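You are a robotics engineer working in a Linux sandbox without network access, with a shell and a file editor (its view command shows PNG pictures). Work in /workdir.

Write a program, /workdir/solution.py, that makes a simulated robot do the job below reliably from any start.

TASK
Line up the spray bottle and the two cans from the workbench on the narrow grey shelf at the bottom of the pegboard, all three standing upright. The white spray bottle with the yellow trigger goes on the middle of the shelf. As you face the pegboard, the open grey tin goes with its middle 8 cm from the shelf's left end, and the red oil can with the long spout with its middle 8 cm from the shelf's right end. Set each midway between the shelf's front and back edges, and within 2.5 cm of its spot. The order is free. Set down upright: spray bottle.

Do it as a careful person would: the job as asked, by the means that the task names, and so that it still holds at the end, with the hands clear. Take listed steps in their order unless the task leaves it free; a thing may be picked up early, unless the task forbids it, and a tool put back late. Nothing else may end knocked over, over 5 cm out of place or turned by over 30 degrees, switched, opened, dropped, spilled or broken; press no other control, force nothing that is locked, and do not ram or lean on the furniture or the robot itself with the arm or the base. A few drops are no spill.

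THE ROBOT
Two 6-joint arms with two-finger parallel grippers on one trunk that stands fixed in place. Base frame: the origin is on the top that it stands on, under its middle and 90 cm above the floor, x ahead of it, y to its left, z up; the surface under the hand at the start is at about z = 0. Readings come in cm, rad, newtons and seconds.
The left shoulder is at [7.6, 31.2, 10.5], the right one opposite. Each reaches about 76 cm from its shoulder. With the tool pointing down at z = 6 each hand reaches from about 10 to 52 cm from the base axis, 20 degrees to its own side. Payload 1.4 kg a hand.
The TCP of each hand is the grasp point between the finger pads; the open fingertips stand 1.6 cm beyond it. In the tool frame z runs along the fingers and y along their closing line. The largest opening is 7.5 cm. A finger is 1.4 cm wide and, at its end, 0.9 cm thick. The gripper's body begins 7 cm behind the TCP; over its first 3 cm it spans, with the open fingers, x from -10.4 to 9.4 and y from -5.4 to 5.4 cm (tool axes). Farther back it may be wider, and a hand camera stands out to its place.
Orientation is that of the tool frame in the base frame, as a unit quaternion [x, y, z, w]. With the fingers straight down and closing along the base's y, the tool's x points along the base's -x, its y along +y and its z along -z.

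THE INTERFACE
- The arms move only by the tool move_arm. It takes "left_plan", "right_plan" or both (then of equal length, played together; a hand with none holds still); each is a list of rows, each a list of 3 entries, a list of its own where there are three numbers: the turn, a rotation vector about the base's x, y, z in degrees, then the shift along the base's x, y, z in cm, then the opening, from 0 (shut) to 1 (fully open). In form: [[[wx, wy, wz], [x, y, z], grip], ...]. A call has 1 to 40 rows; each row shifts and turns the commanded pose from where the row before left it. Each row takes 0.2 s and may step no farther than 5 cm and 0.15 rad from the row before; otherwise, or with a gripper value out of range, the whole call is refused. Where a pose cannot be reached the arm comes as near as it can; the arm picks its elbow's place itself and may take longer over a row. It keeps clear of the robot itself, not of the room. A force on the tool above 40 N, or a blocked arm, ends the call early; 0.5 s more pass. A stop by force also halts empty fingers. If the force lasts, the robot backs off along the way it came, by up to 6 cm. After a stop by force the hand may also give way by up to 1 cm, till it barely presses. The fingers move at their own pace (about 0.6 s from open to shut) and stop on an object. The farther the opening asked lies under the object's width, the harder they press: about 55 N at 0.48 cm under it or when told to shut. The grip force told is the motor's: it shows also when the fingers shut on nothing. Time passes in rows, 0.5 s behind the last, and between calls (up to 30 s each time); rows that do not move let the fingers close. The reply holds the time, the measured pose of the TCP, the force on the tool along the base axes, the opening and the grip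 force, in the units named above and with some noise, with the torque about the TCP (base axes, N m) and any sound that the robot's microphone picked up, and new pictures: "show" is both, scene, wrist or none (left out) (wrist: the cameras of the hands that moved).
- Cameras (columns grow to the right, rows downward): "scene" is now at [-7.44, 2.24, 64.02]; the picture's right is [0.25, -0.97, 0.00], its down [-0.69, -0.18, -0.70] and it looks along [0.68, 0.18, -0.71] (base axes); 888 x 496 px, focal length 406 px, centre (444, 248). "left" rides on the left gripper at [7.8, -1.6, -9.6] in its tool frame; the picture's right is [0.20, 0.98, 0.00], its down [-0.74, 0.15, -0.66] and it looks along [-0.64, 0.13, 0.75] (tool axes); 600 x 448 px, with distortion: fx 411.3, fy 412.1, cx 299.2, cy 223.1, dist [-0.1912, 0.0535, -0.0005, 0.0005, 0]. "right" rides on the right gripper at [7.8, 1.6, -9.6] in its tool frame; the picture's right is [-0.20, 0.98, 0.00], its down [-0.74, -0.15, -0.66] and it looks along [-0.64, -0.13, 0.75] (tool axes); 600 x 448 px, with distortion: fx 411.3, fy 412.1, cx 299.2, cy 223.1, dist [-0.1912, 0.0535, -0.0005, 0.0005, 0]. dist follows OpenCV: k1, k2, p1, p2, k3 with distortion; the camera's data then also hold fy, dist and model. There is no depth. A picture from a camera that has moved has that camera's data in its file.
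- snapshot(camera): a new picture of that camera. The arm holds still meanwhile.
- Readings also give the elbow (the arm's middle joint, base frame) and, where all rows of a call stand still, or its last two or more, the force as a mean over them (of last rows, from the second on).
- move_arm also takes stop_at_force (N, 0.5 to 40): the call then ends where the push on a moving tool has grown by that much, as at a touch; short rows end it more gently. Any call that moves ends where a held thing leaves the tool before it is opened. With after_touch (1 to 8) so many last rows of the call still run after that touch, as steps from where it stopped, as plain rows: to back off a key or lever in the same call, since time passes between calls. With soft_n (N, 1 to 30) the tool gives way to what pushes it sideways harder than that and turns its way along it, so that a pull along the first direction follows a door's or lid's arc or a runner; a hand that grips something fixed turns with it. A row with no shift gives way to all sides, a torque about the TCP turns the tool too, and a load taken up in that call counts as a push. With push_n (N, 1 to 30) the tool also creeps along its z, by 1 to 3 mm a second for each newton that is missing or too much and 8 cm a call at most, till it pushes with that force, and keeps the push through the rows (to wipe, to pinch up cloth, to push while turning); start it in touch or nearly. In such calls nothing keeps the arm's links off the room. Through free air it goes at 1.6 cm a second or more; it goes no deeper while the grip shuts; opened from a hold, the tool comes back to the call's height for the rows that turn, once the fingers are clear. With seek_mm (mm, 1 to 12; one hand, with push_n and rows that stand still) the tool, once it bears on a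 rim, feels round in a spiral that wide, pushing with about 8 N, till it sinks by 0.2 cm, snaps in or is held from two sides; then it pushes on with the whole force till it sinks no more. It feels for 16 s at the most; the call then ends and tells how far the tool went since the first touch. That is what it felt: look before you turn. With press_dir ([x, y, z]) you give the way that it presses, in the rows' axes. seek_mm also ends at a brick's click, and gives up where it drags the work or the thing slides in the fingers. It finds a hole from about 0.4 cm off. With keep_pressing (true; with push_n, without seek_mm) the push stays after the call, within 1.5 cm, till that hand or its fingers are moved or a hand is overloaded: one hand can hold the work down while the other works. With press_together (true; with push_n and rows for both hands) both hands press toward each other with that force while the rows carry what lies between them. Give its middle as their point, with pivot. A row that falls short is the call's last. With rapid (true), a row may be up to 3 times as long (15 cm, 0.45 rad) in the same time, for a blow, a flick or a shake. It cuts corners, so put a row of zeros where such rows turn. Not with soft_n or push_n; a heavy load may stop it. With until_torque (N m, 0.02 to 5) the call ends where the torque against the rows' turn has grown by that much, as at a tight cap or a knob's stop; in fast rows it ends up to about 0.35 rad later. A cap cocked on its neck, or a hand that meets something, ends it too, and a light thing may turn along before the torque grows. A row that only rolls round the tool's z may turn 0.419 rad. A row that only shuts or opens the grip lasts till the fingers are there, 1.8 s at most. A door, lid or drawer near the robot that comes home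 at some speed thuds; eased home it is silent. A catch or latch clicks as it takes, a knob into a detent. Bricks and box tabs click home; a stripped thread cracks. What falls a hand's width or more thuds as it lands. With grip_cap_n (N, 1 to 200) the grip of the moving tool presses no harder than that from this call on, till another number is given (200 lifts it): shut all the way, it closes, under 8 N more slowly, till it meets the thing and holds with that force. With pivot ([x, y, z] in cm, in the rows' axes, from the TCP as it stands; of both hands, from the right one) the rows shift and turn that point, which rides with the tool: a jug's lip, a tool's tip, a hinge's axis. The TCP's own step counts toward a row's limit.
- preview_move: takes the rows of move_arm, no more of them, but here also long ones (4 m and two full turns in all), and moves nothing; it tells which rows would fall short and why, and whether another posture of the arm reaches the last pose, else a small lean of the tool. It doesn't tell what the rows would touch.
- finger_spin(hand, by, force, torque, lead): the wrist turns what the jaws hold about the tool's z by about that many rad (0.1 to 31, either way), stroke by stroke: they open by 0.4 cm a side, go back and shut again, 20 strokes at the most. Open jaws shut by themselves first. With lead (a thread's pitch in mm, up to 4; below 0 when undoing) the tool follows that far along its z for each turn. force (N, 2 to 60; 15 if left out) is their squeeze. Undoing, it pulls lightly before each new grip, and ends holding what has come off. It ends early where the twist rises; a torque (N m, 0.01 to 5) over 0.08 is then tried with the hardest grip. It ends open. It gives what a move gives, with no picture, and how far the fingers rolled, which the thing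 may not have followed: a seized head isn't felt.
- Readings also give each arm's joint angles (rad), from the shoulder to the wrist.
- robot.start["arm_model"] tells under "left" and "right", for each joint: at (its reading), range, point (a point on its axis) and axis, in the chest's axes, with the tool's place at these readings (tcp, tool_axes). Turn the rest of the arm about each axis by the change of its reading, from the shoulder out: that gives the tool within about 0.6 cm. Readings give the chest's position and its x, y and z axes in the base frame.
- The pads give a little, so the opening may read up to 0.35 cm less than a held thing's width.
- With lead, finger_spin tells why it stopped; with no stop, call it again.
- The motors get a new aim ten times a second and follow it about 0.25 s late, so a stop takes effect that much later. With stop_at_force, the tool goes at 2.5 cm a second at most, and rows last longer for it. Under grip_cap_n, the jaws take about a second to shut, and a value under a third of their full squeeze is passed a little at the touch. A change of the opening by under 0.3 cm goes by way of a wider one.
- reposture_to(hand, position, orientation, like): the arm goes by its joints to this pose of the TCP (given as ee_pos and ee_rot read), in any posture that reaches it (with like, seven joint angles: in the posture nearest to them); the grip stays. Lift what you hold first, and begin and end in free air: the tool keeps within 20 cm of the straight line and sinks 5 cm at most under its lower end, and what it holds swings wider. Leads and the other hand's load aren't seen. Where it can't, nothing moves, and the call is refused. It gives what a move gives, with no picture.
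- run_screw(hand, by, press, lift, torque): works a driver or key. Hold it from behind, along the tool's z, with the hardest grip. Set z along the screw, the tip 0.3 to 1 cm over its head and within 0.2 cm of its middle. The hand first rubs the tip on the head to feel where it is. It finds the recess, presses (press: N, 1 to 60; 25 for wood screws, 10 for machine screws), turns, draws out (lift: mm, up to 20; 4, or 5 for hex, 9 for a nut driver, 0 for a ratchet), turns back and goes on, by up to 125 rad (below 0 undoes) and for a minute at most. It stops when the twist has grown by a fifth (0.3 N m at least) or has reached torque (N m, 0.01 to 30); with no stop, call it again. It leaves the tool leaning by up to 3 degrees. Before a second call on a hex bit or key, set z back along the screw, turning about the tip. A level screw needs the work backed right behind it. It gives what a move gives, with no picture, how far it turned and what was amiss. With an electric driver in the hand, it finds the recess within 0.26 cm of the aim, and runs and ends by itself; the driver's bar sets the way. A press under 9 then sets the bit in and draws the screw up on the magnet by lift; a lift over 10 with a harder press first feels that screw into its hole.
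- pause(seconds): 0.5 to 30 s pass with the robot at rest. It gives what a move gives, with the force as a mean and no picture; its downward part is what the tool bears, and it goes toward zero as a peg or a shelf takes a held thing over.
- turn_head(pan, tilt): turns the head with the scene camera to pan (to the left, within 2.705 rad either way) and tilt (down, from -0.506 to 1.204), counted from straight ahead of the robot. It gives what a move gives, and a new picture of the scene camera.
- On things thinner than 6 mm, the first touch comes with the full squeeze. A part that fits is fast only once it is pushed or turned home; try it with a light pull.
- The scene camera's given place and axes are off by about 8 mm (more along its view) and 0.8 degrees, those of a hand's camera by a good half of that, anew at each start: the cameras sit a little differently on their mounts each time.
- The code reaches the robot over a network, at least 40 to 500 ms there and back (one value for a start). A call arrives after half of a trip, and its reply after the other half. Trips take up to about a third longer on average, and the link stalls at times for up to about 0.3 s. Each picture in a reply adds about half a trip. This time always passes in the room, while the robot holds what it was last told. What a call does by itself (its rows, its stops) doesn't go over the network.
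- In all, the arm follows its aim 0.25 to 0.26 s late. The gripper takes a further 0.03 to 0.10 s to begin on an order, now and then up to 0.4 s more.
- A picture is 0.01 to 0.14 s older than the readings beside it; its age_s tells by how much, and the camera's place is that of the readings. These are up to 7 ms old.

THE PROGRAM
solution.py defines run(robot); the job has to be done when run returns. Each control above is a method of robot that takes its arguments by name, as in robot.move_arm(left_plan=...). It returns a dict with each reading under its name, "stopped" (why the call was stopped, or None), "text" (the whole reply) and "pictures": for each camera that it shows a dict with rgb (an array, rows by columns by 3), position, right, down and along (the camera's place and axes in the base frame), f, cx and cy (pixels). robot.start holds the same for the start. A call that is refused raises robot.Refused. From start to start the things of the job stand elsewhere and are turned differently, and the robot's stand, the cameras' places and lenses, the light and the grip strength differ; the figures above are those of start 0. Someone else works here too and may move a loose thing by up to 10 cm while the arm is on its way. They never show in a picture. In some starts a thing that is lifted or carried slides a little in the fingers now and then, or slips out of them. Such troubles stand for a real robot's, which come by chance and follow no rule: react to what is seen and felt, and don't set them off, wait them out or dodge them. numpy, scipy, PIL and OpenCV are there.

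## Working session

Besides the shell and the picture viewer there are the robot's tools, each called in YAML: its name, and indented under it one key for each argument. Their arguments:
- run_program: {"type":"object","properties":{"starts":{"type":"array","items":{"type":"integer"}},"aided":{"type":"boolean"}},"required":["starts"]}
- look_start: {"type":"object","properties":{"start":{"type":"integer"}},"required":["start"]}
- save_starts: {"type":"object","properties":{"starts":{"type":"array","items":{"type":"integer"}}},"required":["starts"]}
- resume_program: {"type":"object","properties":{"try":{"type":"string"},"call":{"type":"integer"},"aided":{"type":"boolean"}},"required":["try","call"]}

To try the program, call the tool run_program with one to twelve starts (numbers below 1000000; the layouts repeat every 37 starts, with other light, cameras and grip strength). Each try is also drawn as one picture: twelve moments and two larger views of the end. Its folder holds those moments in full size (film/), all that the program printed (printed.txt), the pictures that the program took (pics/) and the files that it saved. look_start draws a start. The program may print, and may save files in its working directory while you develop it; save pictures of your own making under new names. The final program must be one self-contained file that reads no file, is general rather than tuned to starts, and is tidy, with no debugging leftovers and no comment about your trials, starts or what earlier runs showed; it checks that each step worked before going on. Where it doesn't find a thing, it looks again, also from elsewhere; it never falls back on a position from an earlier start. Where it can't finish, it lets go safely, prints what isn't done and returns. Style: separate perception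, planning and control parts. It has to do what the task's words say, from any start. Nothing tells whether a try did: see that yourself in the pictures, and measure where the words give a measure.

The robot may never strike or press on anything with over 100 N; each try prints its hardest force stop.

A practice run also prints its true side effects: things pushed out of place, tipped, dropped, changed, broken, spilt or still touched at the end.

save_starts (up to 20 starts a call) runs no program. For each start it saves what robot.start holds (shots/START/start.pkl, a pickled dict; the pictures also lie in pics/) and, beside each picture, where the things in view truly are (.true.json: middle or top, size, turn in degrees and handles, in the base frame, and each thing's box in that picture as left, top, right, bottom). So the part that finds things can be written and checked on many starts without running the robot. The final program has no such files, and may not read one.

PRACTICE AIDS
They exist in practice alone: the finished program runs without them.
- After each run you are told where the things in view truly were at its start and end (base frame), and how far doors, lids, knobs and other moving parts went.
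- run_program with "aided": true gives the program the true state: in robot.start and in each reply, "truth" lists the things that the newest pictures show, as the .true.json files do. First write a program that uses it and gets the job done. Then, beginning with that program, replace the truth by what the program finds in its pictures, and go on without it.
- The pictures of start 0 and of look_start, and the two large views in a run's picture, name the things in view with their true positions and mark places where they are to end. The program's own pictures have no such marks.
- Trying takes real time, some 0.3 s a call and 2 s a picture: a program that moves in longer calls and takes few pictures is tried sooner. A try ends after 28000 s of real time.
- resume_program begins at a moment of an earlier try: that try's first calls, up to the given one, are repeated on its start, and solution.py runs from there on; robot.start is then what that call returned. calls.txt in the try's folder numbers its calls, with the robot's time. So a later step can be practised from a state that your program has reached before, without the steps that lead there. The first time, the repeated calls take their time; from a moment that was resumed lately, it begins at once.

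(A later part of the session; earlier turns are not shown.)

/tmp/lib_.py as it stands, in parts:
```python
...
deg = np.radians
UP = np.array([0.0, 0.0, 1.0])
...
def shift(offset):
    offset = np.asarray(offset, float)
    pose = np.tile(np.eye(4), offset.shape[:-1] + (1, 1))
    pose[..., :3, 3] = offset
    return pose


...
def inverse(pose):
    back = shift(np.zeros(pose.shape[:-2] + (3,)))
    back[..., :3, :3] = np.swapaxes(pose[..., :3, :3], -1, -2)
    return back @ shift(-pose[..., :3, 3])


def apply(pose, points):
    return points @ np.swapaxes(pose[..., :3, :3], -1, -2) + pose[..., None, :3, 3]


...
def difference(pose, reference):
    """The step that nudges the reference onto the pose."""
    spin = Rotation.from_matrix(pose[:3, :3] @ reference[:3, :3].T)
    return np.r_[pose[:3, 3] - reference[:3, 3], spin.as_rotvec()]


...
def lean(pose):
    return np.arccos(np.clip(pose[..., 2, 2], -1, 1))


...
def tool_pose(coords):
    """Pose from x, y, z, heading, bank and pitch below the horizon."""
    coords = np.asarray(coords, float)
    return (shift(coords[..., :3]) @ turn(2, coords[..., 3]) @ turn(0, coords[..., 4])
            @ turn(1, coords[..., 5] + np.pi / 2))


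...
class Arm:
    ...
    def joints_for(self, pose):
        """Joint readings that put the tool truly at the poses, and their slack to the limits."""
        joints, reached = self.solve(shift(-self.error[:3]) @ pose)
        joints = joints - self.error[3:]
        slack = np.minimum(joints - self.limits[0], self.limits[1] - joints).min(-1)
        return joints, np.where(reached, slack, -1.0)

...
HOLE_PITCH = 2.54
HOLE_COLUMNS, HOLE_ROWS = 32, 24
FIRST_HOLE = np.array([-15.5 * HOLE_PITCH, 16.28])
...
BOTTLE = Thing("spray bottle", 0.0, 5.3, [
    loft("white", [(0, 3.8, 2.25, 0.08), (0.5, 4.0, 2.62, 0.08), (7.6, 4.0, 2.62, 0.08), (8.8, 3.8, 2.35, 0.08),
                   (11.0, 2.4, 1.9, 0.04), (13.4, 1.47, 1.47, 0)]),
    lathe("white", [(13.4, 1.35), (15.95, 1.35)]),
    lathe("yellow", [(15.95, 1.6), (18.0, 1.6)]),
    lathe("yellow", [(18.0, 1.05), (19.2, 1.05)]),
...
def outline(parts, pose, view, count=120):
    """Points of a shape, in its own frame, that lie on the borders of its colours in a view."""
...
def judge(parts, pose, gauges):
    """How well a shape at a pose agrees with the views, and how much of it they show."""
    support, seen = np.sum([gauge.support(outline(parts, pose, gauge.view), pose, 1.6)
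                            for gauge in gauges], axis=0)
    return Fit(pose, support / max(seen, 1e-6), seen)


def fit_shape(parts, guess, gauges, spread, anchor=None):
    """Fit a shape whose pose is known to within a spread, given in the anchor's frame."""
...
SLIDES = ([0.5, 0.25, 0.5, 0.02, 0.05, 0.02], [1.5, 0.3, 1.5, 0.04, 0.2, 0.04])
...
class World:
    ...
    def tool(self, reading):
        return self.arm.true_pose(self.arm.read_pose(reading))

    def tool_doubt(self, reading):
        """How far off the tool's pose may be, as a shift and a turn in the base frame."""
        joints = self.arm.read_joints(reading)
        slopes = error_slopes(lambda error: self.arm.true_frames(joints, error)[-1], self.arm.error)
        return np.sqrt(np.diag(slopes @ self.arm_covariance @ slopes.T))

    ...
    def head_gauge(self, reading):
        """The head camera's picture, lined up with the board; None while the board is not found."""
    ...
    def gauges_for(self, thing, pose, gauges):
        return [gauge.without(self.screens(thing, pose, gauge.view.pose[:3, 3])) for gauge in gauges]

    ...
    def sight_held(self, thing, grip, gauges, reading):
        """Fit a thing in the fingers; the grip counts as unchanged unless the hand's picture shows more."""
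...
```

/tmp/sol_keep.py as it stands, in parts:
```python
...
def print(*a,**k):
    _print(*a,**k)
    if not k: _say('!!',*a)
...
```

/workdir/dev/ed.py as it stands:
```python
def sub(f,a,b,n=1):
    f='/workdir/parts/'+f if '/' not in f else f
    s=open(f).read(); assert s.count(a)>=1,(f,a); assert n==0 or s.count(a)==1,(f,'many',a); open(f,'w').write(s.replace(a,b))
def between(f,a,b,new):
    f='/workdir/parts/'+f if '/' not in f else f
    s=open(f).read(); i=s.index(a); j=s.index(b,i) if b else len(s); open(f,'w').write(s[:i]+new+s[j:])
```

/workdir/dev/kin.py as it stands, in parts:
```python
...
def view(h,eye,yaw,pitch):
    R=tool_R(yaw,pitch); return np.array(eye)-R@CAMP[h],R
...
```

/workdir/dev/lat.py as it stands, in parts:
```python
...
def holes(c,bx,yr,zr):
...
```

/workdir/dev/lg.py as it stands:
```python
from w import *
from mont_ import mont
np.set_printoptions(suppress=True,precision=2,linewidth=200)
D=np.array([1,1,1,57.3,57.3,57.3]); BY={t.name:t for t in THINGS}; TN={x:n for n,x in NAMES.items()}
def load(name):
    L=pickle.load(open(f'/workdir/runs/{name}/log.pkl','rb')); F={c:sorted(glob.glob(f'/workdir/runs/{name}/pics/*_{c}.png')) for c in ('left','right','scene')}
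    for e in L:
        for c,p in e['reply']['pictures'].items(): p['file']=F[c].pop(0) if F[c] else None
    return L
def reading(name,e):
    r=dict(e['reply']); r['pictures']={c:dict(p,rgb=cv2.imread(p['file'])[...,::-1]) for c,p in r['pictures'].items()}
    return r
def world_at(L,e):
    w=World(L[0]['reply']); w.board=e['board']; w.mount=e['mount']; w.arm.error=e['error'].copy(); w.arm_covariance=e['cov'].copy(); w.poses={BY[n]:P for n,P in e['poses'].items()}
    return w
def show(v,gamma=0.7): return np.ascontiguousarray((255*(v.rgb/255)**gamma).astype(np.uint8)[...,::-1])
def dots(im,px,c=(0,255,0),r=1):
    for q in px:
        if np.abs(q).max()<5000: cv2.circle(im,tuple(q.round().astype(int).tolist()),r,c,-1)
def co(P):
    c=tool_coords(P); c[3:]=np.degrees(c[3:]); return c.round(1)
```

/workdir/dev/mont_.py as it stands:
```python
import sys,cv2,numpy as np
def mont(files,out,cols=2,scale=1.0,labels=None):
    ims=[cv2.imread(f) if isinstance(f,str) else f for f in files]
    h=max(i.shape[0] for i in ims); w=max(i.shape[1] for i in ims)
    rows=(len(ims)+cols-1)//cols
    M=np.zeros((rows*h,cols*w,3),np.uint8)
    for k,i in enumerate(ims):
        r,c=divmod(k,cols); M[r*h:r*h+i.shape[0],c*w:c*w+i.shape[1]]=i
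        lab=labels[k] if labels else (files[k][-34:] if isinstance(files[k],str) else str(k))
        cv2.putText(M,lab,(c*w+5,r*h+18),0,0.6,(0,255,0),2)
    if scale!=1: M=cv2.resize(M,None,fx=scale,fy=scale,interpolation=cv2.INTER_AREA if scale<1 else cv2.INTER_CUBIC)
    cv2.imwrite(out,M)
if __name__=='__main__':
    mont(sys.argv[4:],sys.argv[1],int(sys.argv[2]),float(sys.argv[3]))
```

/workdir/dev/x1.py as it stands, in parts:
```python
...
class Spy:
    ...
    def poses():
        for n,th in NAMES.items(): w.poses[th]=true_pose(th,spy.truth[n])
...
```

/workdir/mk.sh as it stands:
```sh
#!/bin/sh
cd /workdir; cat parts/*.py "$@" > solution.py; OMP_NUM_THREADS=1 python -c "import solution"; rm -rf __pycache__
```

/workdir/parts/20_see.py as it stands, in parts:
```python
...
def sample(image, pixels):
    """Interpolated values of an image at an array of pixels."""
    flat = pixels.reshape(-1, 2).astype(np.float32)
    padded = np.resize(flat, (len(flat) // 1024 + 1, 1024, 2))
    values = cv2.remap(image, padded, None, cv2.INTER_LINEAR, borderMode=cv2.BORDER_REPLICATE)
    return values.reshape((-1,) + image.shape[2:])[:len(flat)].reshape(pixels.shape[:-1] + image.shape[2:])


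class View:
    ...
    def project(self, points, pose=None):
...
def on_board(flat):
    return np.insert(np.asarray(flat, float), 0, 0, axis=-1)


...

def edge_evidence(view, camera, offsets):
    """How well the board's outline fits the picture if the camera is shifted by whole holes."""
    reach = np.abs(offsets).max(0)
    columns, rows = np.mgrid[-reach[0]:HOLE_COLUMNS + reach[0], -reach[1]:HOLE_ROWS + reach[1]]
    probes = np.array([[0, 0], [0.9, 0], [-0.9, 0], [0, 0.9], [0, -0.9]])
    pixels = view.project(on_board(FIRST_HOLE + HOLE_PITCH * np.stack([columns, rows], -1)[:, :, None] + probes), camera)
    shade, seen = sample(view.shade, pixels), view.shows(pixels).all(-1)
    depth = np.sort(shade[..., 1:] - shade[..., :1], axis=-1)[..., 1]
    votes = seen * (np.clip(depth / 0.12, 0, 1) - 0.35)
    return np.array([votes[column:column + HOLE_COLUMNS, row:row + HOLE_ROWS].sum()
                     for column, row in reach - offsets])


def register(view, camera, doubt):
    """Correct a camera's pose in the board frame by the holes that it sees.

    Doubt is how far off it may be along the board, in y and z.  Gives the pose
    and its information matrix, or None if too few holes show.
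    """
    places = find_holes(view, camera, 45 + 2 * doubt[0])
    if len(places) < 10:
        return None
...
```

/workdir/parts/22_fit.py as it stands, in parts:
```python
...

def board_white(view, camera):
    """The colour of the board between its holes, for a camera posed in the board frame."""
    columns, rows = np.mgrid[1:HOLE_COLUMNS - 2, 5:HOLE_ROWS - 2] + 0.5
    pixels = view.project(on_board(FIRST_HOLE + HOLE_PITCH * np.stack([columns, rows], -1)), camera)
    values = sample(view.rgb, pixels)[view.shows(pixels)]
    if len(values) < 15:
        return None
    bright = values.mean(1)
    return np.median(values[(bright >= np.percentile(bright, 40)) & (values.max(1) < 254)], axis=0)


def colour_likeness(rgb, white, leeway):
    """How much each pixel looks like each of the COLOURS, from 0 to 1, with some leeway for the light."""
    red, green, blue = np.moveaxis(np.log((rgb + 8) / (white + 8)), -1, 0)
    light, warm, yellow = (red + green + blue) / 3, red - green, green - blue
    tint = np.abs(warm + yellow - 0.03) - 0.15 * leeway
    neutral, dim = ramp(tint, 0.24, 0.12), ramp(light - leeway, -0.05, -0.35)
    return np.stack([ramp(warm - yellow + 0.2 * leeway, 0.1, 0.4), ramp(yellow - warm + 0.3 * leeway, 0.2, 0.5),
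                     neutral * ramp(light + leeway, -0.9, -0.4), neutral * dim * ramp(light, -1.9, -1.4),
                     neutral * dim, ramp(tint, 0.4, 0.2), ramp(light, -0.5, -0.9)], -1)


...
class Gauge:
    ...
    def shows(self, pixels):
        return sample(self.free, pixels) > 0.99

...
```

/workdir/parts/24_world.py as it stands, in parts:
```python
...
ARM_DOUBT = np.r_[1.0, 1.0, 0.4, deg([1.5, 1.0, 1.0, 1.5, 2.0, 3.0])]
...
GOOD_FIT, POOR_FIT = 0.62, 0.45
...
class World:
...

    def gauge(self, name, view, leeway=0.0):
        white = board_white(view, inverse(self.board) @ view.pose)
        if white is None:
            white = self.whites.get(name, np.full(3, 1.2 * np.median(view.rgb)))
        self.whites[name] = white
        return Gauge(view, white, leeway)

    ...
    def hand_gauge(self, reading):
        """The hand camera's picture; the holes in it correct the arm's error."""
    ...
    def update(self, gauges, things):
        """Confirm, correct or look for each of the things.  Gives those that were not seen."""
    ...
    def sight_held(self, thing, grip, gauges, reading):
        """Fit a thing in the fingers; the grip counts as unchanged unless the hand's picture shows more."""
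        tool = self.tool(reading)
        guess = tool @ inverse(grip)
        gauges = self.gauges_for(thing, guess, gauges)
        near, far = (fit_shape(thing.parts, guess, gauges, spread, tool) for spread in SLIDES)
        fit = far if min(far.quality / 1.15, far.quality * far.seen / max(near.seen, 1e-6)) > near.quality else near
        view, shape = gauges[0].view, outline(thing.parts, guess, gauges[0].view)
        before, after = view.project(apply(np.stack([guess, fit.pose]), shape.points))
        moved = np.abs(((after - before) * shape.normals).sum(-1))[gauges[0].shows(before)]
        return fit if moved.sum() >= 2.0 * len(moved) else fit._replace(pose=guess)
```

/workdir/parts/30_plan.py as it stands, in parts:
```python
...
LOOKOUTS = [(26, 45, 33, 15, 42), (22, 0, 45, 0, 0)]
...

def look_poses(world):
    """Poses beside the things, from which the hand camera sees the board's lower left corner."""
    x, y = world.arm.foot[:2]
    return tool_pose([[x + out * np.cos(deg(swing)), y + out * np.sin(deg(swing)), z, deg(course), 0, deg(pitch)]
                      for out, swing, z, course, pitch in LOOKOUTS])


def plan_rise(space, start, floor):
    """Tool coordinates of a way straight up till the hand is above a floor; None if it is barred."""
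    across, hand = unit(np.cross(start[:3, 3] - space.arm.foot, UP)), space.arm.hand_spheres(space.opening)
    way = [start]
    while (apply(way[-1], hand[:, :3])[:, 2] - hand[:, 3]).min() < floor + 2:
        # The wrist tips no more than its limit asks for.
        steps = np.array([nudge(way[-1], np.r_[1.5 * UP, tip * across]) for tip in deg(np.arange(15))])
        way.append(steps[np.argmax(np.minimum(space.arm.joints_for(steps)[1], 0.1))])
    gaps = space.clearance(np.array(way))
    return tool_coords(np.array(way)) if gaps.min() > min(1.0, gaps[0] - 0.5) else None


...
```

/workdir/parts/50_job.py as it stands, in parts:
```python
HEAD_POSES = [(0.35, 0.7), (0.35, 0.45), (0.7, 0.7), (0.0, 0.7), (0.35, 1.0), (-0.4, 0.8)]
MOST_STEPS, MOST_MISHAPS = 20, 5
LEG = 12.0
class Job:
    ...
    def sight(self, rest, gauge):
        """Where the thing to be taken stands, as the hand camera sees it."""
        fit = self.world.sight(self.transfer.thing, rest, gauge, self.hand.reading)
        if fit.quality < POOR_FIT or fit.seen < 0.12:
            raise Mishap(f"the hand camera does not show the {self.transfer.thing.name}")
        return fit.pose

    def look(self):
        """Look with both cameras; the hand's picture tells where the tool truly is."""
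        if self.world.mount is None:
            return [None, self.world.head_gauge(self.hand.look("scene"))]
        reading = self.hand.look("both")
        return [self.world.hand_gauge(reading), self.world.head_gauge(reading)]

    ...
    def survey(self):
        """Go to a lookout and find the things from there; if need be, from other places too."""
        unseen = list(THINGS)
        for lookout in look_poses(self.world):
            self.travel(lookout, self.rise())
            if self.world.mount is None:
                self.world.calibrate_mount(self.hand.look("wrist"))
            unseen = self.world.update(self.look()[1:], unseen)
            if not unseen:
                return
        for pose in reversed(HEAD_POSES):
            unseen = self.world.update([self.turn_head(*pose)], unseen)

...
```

```bash
cd /workdir/dev; cat > /tmp/e.py <<'EOF'
from ed import *
between('20_see.py','def edge_evidence(view, camera, offsets):','def register(view','''def hole_place(columns, rows):
    return FIRST_HOLE + HOLE_PITCH * np.stack([columns, rows], -1)


def probe_holes(view, camera, columns, rows):
    """How clearly a dark dot shows at places of the grid, from 0 to 1, and whether they are in sight."""
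    probes = np.array([[0, 0], [0.9, 0], [-0.9, 0], [0, 0.9], [0, -0.9]])
    pixels = view.project(on_board(hole_place(columns, rows)[..., None, :] + probes), camera)
    shade = sample(view.shade, pixels)
    depth = np.sort(shade[..., 1:] - shade[..., :1], axis=-1)[..., 1]
    return np.clip(depth / 0.12, 0, 1), view.shows(pixels).all(-1)


def edge_evidence(view, camera, offsets):
    """Log odds that the board's outline fits the picture if the camera is shifted by whole holes."""
    across, up = reach = np.abs(offsets).max(0)
    dots, seen = probe_holes(view, camera, *np.mgrid[-across:HOLE_COLUMNS + across, -up:HOLE_ROWS + up])
    votes = seen * (3 * dots - 1.2)
    return np.array([votes[column:column + HOLE_COLUMNS, row:row + HOLE_ROWS].sum()
                     for column, row in reach - offsets])


''')
between('22_fit.py','def board_white(view, camera):','def colour_likeness','''def board_white(view, camera):
    """The colour of the board beside the holes that show, for a camera posed in the board frame."""
    columns, rows = np.mgrid[1:HOLE_COLUMNS - 2, 5:HOLE_ROWS - 2]
    dots, seen = probe_holes(view, camera, columns, rows)
    pixels = view.project(on_board(hole_place(columns + 0.5, rows + 0.5)), camera)
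    values = sample(view.rgb, pixels)[seen & (dots > 0.7) & view.shows(pixels)]
    values = values[values.max(1) < 254]
    if len(values) < 30:
        return None
    bright = values.mean(1)
    return np.median(values[bright >= np.percentile(bright, 40)], axis=0)


''')
sub('24_world.py','''    def gauge(self, name, view''','''    def recount_holes(self):
        """Let the next picture of the hand camera decide anew which hole is which."""
        self.arm_covariance[:3, :3] += np.diag(ARM_DOUBT[:3] ** 2)

    def gauge(self, name, view''')
sub('50_job.py','''            unseen = self.world.update(self.look()[1:], unseen)''','''            self.world.recount_holes()
            unseen = self.world.update(self.look()[1:], unseen)''')
sub('50_job.py','MOST_STEPS, MOST_MISHAPS = 20, 5','MOST_STEPS, MOST_MISHAPS = 50, 14')
between('30_plan.py','def look_poses(world):','def plan_rise','''def look_poses(world):
    """Poses beside the things, from which the hand camera sees the board's lower left corner."""
    corner = apply(world.board, on_board(hole_place(HOLE_COLUMNS, 0)))[0]
    coords = []
    for out, swing, z, squint, pitch in LOOKOUTS:
        place = world.arm.foot + [out * np.cos(deg(swing)), out * np.sin(deg(swing)), z]
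        x, y, _ = corner - place
        coords.append([*place, np.arctan2(y, x) - deg(squint), 0, deg(pitch)])
    return tool_pose(coords)


''')
EOF
PYTHONPATH=. python /tmp/e.py; cat > z4.py <<'EOF'
from lg import *
L=load('015_start21'); e=[x for x in L if x['n']==7][0]; r=reading('015_start21',e); w=world_at(L,e); g=w.hand_gauge(r); print(w.arm.error[:3])
# where do the left edge's holes fall in the picture, for boards and squints
for (bx,by) in ((53,22),(53,42),(58,22),(58,37),(58,42)):
  w.board=shift([bx,by,0.]); w.arm.error[:]=0
  for lo in ((26,45,33,42),(22,0,45,0)):
    out=[]
    for squint in range(0,45,5):
        lib_.LOOKOUTS[:]=[(*lo[:3],squint,lo[3])]; T=look_poses(w)[0]; g.view.pose=T@w.mount
        c=np.array([HOLE_COLUMNS-1,HOLE_COLUMNS])[:,None]+0*np.arange(HOLE_ROWS); px=g.view.project(apply(w.board,on_board(hole_place(c,0*c+np.arange(HOLE_ROWS))).reshape(-1,3))).reshape(2,-1,2)
        out.append('%d:%d(h%d s%.2f)'%(squint,g.view.shows(px).all(0).sum(),co(T)[3],w.arm.joints_for(T)[1]))
    print(bx,by,lo[2],*out)
EOF
OMP_NUM_THREADS=1 python z4.py
```

```text
[-1.73  1.69  0.12]
53 22 33 0:13(h28 s0.25) 5:13(h23 s0.21) 10:13(h18 s0.16) 15:12(h13 s0.11) 20:12(h8 s0.04) 25:12(h3 s-0.04) 30:4(h-1 s-0.13) 35:5(h-6 s-0.22) 40:6(h-11 s-0.33)
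53 22 45 0:11(h53 s-1.89) 5:11(h48 s-1.88) 10:12(h43 s-1.88) 15:12(h38 s0.01) 20:12(h33 s0.10) 25:13(h28 s0.21) 30:8(h23 s0.35) 35:10(h18 s0.51) 40:10(h13 s0.71)
53 42 33 0:14(h51 s0.29) 5:14(h46 s0.29) 10:14(h41 s0.29) 15:14(h36 s0.28) 20:14(h31 s0.26) 25:6(h26 s0.23) 30:3(h21 s0.19) 35:5(h16 s0.14) 40:7(h11 s0.08)
53 42 45 0:10(h65 s-1.91) 5:10(h60 s-1.89) 10:11(h55 s-1.89) 15:11(h50 s-1.88) 20:12(h45 s-1.88) 25:12(h40 s-0.02) 30:12(h35 s0.07) 35:14(h30 s0.18) 40:15(h25 s0.30)
58 22 33 0:13(h24 s0.22) 5:13(h19 s0.18) 10:13(h14 s0.12) 15:13(h9 s0.06) 20:13(h4 s-0.02) 25:10(h0 s-0.10) 30:4(h-5 s-0.20) 35:5(h-10 s-0.30) 40:6(h-15 s-0.41)
58 22 45 0:11(h48 s-1.88) 5:11(h43 s-1.88) 10:11(h38 s0.01) 15:12(h33 s0.11) 20:12(h28 s0.22) 25:13(h23 s0.35) 30:9(h18 s0.51) 35:10(h13 s0.71) 40:11(h8 s0.76)
58 37 33 0:14(h42 s0.29) 5:14(h37 s0.28) 10:14(h32 s0.27) 15:14(h27 s0.24) 20:14(h22 s0.20) 25:6(h17 s0.15) 30:3(h12 s0.09) 35:5(h7 s0.02) 40:7(h2 s-0.06)
58 37 45 0:10(h58 s-1.89) 5:10(h53 s-1.89) 10:11(h48 s-1.88) 15:11(h43 s-1.88) 20:12(h38 s0.01) 25:12(h33 s0.11) 30:11(h28 s0.22) 35:13(h23 s0.35) 40:15(h18 s0.51)
58 42 33 0:14(h46 s0.29) 5:14(h41 s0.29) 10:14(h36 s0.28) 15:14(h31 s0.26) 20:14(h26 s0.23) 25:4(h21 s0.19) 30:3(h16 s0.14) 35:5(h11 s0.08) 40:7(h6 s0.01)
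58 42 45 0:9(h60 s-1.90) 5:10(h55 s-1.89) 10:10(h50 s-1.88) 15:11(h45 s-1.88) 20:12(h40 s-1.89) 25:12(h35 s0.06) 30:12(h30 s0.16) 35:14(h25 s0.28) 40:15(h20 s0.43)
```

```bash
cd /workdir/dev; sed -i 's/^LOOKOUTS = .*/LOOKOUTS = [(26, 45, 33, 8, 42), (22, 0, 45, 42, 0)]/' ../parts/30_plan.py; cat > z5.py <<'EOF'
"""overlay: z5.py RUN N [N..]"""
from lg import *
ims=[]; name=sys.argv[1]; L=load(name)
for n in map(int,sys.argv[2:]):
    e=[x for x in L if x['n']==n][0]; r=reading(name,e); w=world_at(L,e); th=BY[e['thing']]
    gs=[w.hand_gauge(r)]+([w.head_gauge(r)] if 'scene' in r['pictures'] else [])
    P0=w.tool(r)@inverse(e['grip']) if e['grip'] is not None else w.poses[th]
    f=w.sight_held(th,e['grip'],gs,r) if e['grip'] is not None else w.sight(th,P0,gs[0],r)
    print(n,gs[0].white,f.quality,f.seen,difference(f.pose,P0)*D,[judge(th.parts,P,[g])[1:] for P in (P0,f.pose) for g in w.gauges_for(th,P0,gs)])
    for g in gs:
        im=show(g.view)
        for P,c in ((P0,(0,255,0)),(f.pose,(0,0,255))):
            o=outline(th.parts,P,g.view); px=g.view.project(apply(P,o.points)); dots(im,px[g.shows(px)],c)
        if im.shape[1]>600:
            u,v=np.clip(g.view.project(apply(P0,UP*th.height/2))[0],[150,112],[738,384]).astype(int); im=cv2.resize(im[v-112:v+112,u-150:u+150],(600,448))
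        ims.append(im)
mont(ims,'/workdir/v/a.png',2,1.0)
EOF
OMP_NUM_THREADS=1 python z5.py 015_start20 23 26
```

```text
23 [106.8 106.8 106.8] 0.6808640061188265 0.2871555555555555 [-0.31  0.21 -0.22  0.29  0.53 -0.08] [(np.float64(0.11641216140437956), np.float64(0.2862136465324384)), (np.float64(0.6808640061188265), np.float64(0.2871555555555555))]
26 [106.8 106.8 106.8] 0.6938218117510443 0.8015873015873015 [0. 0. 0. 0. 0. 0.] [(np.float64(0.598895867070375), np.float64(0.2883111111111111)), (np.float64(0.693870781269861), np.float64(0.5)), (np.float64(0.598895867070375), np.float64(0.2883111111111111)), (np.float64(0.693870781269861), np.float64(0.5))]
```

View /workdir/v/a.png

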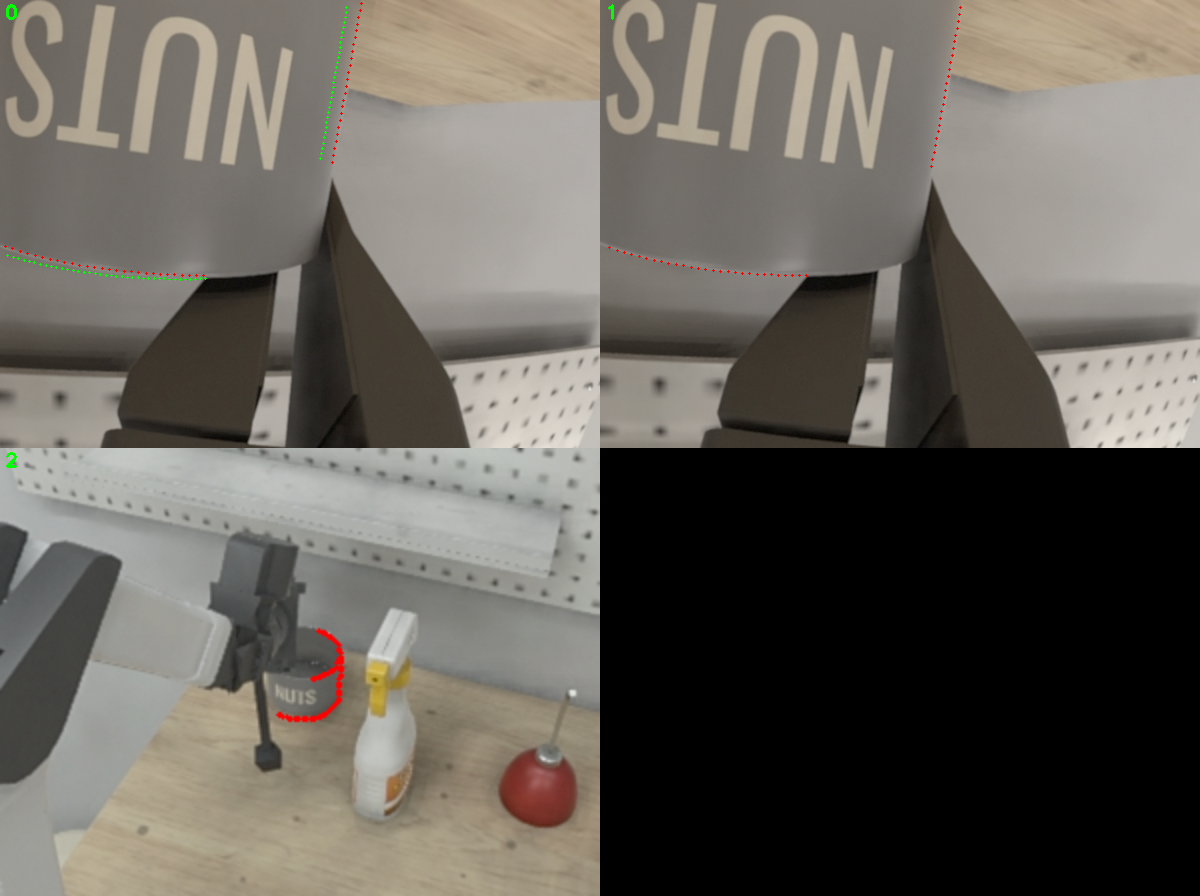

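```bash
cd /workdir/dev; cat > r2.py <<'EOF'
"""replay sight / sight_held at every logged moment, with whites carried; cache gauges"""
from lg import *
def moments(name):
    L=load(name); whites={}
    sh=[e['truth']['pegboard shelf'] for e in L if 'pegboard shelf' in e['truth']][0]
    for e in L[1:]:
        if e.get('mount') is None or 'left' not in e['reply']['pictures']: continue
        r=reading(name,e); w=world_at(L,e); w.whites=whites; gs=[w.hand_gauge(r)]
        if e['grip'] is None or r['left_grip_width']<.15:
            yield e,r,w,gs,None,None,None; continue
        if 'scene' in r['pictures'] and w.tool_doubt(r)[:3].max()<=.35: gs.append(w.head_gauge(r))
        off=np.r_[w.board[:2,3]-np.array(sh['top'][:2])-[5,0],0]
        th=BY[e['thing']]; yield e,r,w,gs,th,e['truth'][TN[th]],off
def err(th,P,t,off):
    c=apply(P,np.array([-.8*(th is BOTTLE),0,th.height/2]))[0]
    return np.r_[c-off-t['centre'],np.degrees(lean(P))-t['tilt']]
if __name__=='__main__':
  for d in sorted(sum((glob.glob('/workdir/runs/%s'%p) for p in sys.argv[2:]),[]))[int(sys.argv[1])::2]:
    name=d.split('/')[-1]; grip=None; W=[]; bad=[]; N=0
    for e,r,w,gs,th,t,off in moments(name):
        W.append(gs[0].white)
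        if th is None: grip=None; continue
        if grip is None: grip=e['grip']
        f=w.sight_held(th,grip,gs,r); grip=inverse(f.pose)@w.tool(r); E=err(th,f.pose,t,off); N+=1
        if t['n']==e['n'] and (np.linalg.norm(E[:3])>.75 or abs(E[3])>6): bad.append('%d %s %s q%.2f s%.2f g%d'%(e['n'],th.name[:3],E.round(1),f.quality,f.seen,len(gs)))
    W=np.array(W); print(name,'white',W.mean(1).min().round(),W.mean(1).max().round(),'r/b',(W[:,0]/W[:,2]).min().round(2),(W[:,0]/W[:,2]).max().round(2),N,*bad[:5],sep=' ',flush=True)
EOF
(OMP_NUM_THREADS=1 python r2.py 0 '015*' '013*' > /tmp/a0 2>&1 &  OMP_NUM_THREADS=1 python r2.py 1 '015*' '013*' > /tmp/a1 2>&1; wait); cat /tmp/a0 /tmp/a1
```

```text
013_start12 white 153.0 213.0 r/b 0.98 1.01 28
013_start28 white 177.0 224.0 r/b 1.05 1.07 33
013_start34 white 185.0 236.0 r/b 1.09 1.12 34
015_start1 white 171.0 217.0 r/b 1.07 1.1 30
015_start15 white 170.0 208.0 r/b 0.97 0.99 23 80 gre [-0.8  0.   1.2  1. ] q0.34 s0.35 g1
015_start18 white 162.0 209.0 r/b 1.12 1.13 27
015_start2 white 195.0 238.0 r/b 1.04 1.07 27
015_start21 white 168.0 201.0 r/b 1.09 1.1 0
015_start8 white 166.0 205.0 r/b 1.09 1.11 26
013_start14 white 167.0 203.0 r/b 1.11 1.13 40
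013_start3 white 154.0 219.0 r/b 1.01 1.03 34
013_start6 white 164.0 213.0 r/b 1.06 1.08 33
015_start11 white 161.0 215.0 r/b 0.99 1.01 33
015_start17 white 153.0 191.0 r/b 1.14 1.15 26
015_start19 white 170.0 227.0 r/b 1.06 1.07 27
015_start20 white 154.0 214.0 r/b 1.08 1.1 28 26 gre [ 0.7  0.5 -1.9  0.5] q0.53 s0.48 g1 124 oil [ 1.2  0.5 -0.2  2.1] q0.77 s0.13 g2
015_start4 white 169.0 229.0 r/b 1.05 1.07 37
015_start9 white 154.0 177.0 r/b 0.98 0.99 0
```

```bash
cd /workdir/dev; cat > r3.py <<'EOF'
from r2 import *
for d in sorted(sum((glob.glob('/workdir/runs/%s'%p) for p in sys.argv[2:]),[]))[int(sys.argv[1])::2]:
    name=d.split('/')[-1]; grip=None
    for e,r,w,gs,th,t,off in moments(name):
        if th is None: grip=None; continue
        if grip is None: grip=e['grip']; q0=0; w0=0
        tool=w.tool(r); guess=tool@inverse(grip); G=w.gauges_for(th,guess,gs)
        near,far=(fit_shape(th.parts,guess,G,s,tool) for s in SLIDES)
        win=min(far.quality/1.15,far.quality*far.seen/max(near.seen,1e-6))>near.quality
        En,Ef=err(th,near.pose,t,off),err(th,far.pose,t,off)
        if t['n']==e['n'] and (win or np.linalg.norm(En[:3])>.8):
            print(name[2:],e['n'],th.name[:3],'WIN' if win else '   ','g%d q0 %.2f near q%.2f s%.2f'%(len(gs),q0,near.quality,near.seen),En.round(1),'far q%.2f s%.2f'%far[1:],Ef.round(1),'w %.2f %.2f'%(w0,r['left_grip_width']),flush=True)
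        f=w.sight_held(th,grip,gs,r); grip=inverse(f.pose)@tool; q0=f.quality; w0=r['left_grip_width']
        if np.linalg.norm(err(th,f.pose,t,off)[:3])>1.5: grip=inverse(near.pose)@tool
EOF
(OMP_NUM_THREADS=1 python r3.py 0 '015*' '013*' '010*' > /tmp/a0 2>&1 &  OMP_NUM_THREADS=1 python r3.py 1 '015*' '013*' '010*' > /tmp/a1 2>&1; wait); cat /tmp/a0 /tmp/a1 | cut -c1-160
```

```text
0_start22 152 oil WIN g2 q0 0.85 near q0.44 s0.47 [-0.4  2.1 -2.2 -3.8] far q0.53 s0.56 [ 2.1  3.5 -2.1  6.2] w 0.44 0.44
0_start22 155 oil     g2 q0 0.53 near q0.77 s0.42 [ 0.7 -0.3 -0.4 -2.2] far q0.75 s0.42 [ 0.5 -0.5 -0.5  0.2] w 0.44 0.44
5_start15 80 gre     g1 q0 0.72 near q0.34 s0.35 [-0.8  0.   1.2  1. ] far q0.33 s0.33 [-0.9  0.   0.4  4.3] w 0.88 0.38
0_start3 31 oil WIN g1 q0 0.00 near q0.71 s0.16 [ 0.3  0.1 -0.1 -0. ] far q0.82 s0.20 [ 0.   0.1 -0.1  5.4] w 0.00 0.46
3_start14 72 gre WIN g1 q0 0.74 near q0.50 s0.65 [ -0.5  -0.5   0.3 -11. ] far q0.80 s0.69 [-0.1 -0.1 -0.2 -0.1] w 0.77 0.41
3_start14 139 gre WIN g2 q0 0.73 near q0.63 s0.93 [-0.1 -0.2  0.1  0.2] far q0.81 s0.93 [-0.1 -0.2 -0.1 -0.7] w 1.27 0.29
5_start20 26 gre WIN g1 q0 0.49 near q0.45 s0.29 [-0.2  0.  -0.1  0.6] far q0.53 s0.48 [ 0.7  0.5 -1.9  0.5] w 0.83 0.83
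5_start20 124 oil WIN g2 q0 0.93 near q0.57 s0.10 [ 0.2 -0.1  0.2  0.3] far q0.77 s0.13 [ 1.2  0.5 -0.2  2.1] w 0.47 0.47
5_start4 26 gre WIN g2 q0 0.71 near q0.70 s1.35 [ 0.  -0.2  0.1 -6.6] far q0.82 s1.43 [ 0.1 -0.2 -0.1 -0.4] w 0.88 0.52
```

```bash
cd /workdir/dev; cat > /tmp/e.py <<'EOF'
from ed import *
sub('24_world.py','''        fit = far if min(far.quality / 1.15, far.quality * far.seen / max(near.seen, 1e-6)) > near.quality else near
''','''        better = far.quality > 1.15 * near.quality and far.quality * far.seen > near.quality * near.seen
        fit = far if better and far.quality > GOOD_FIT and far.seen > 0.2 else near
''')
EOF
PYTHONPATH=. python /tmp/e.py; cd ..; ./mk.sh dev/spy.py && grep -c "recount_holes" solution.py
```

```text
2
```

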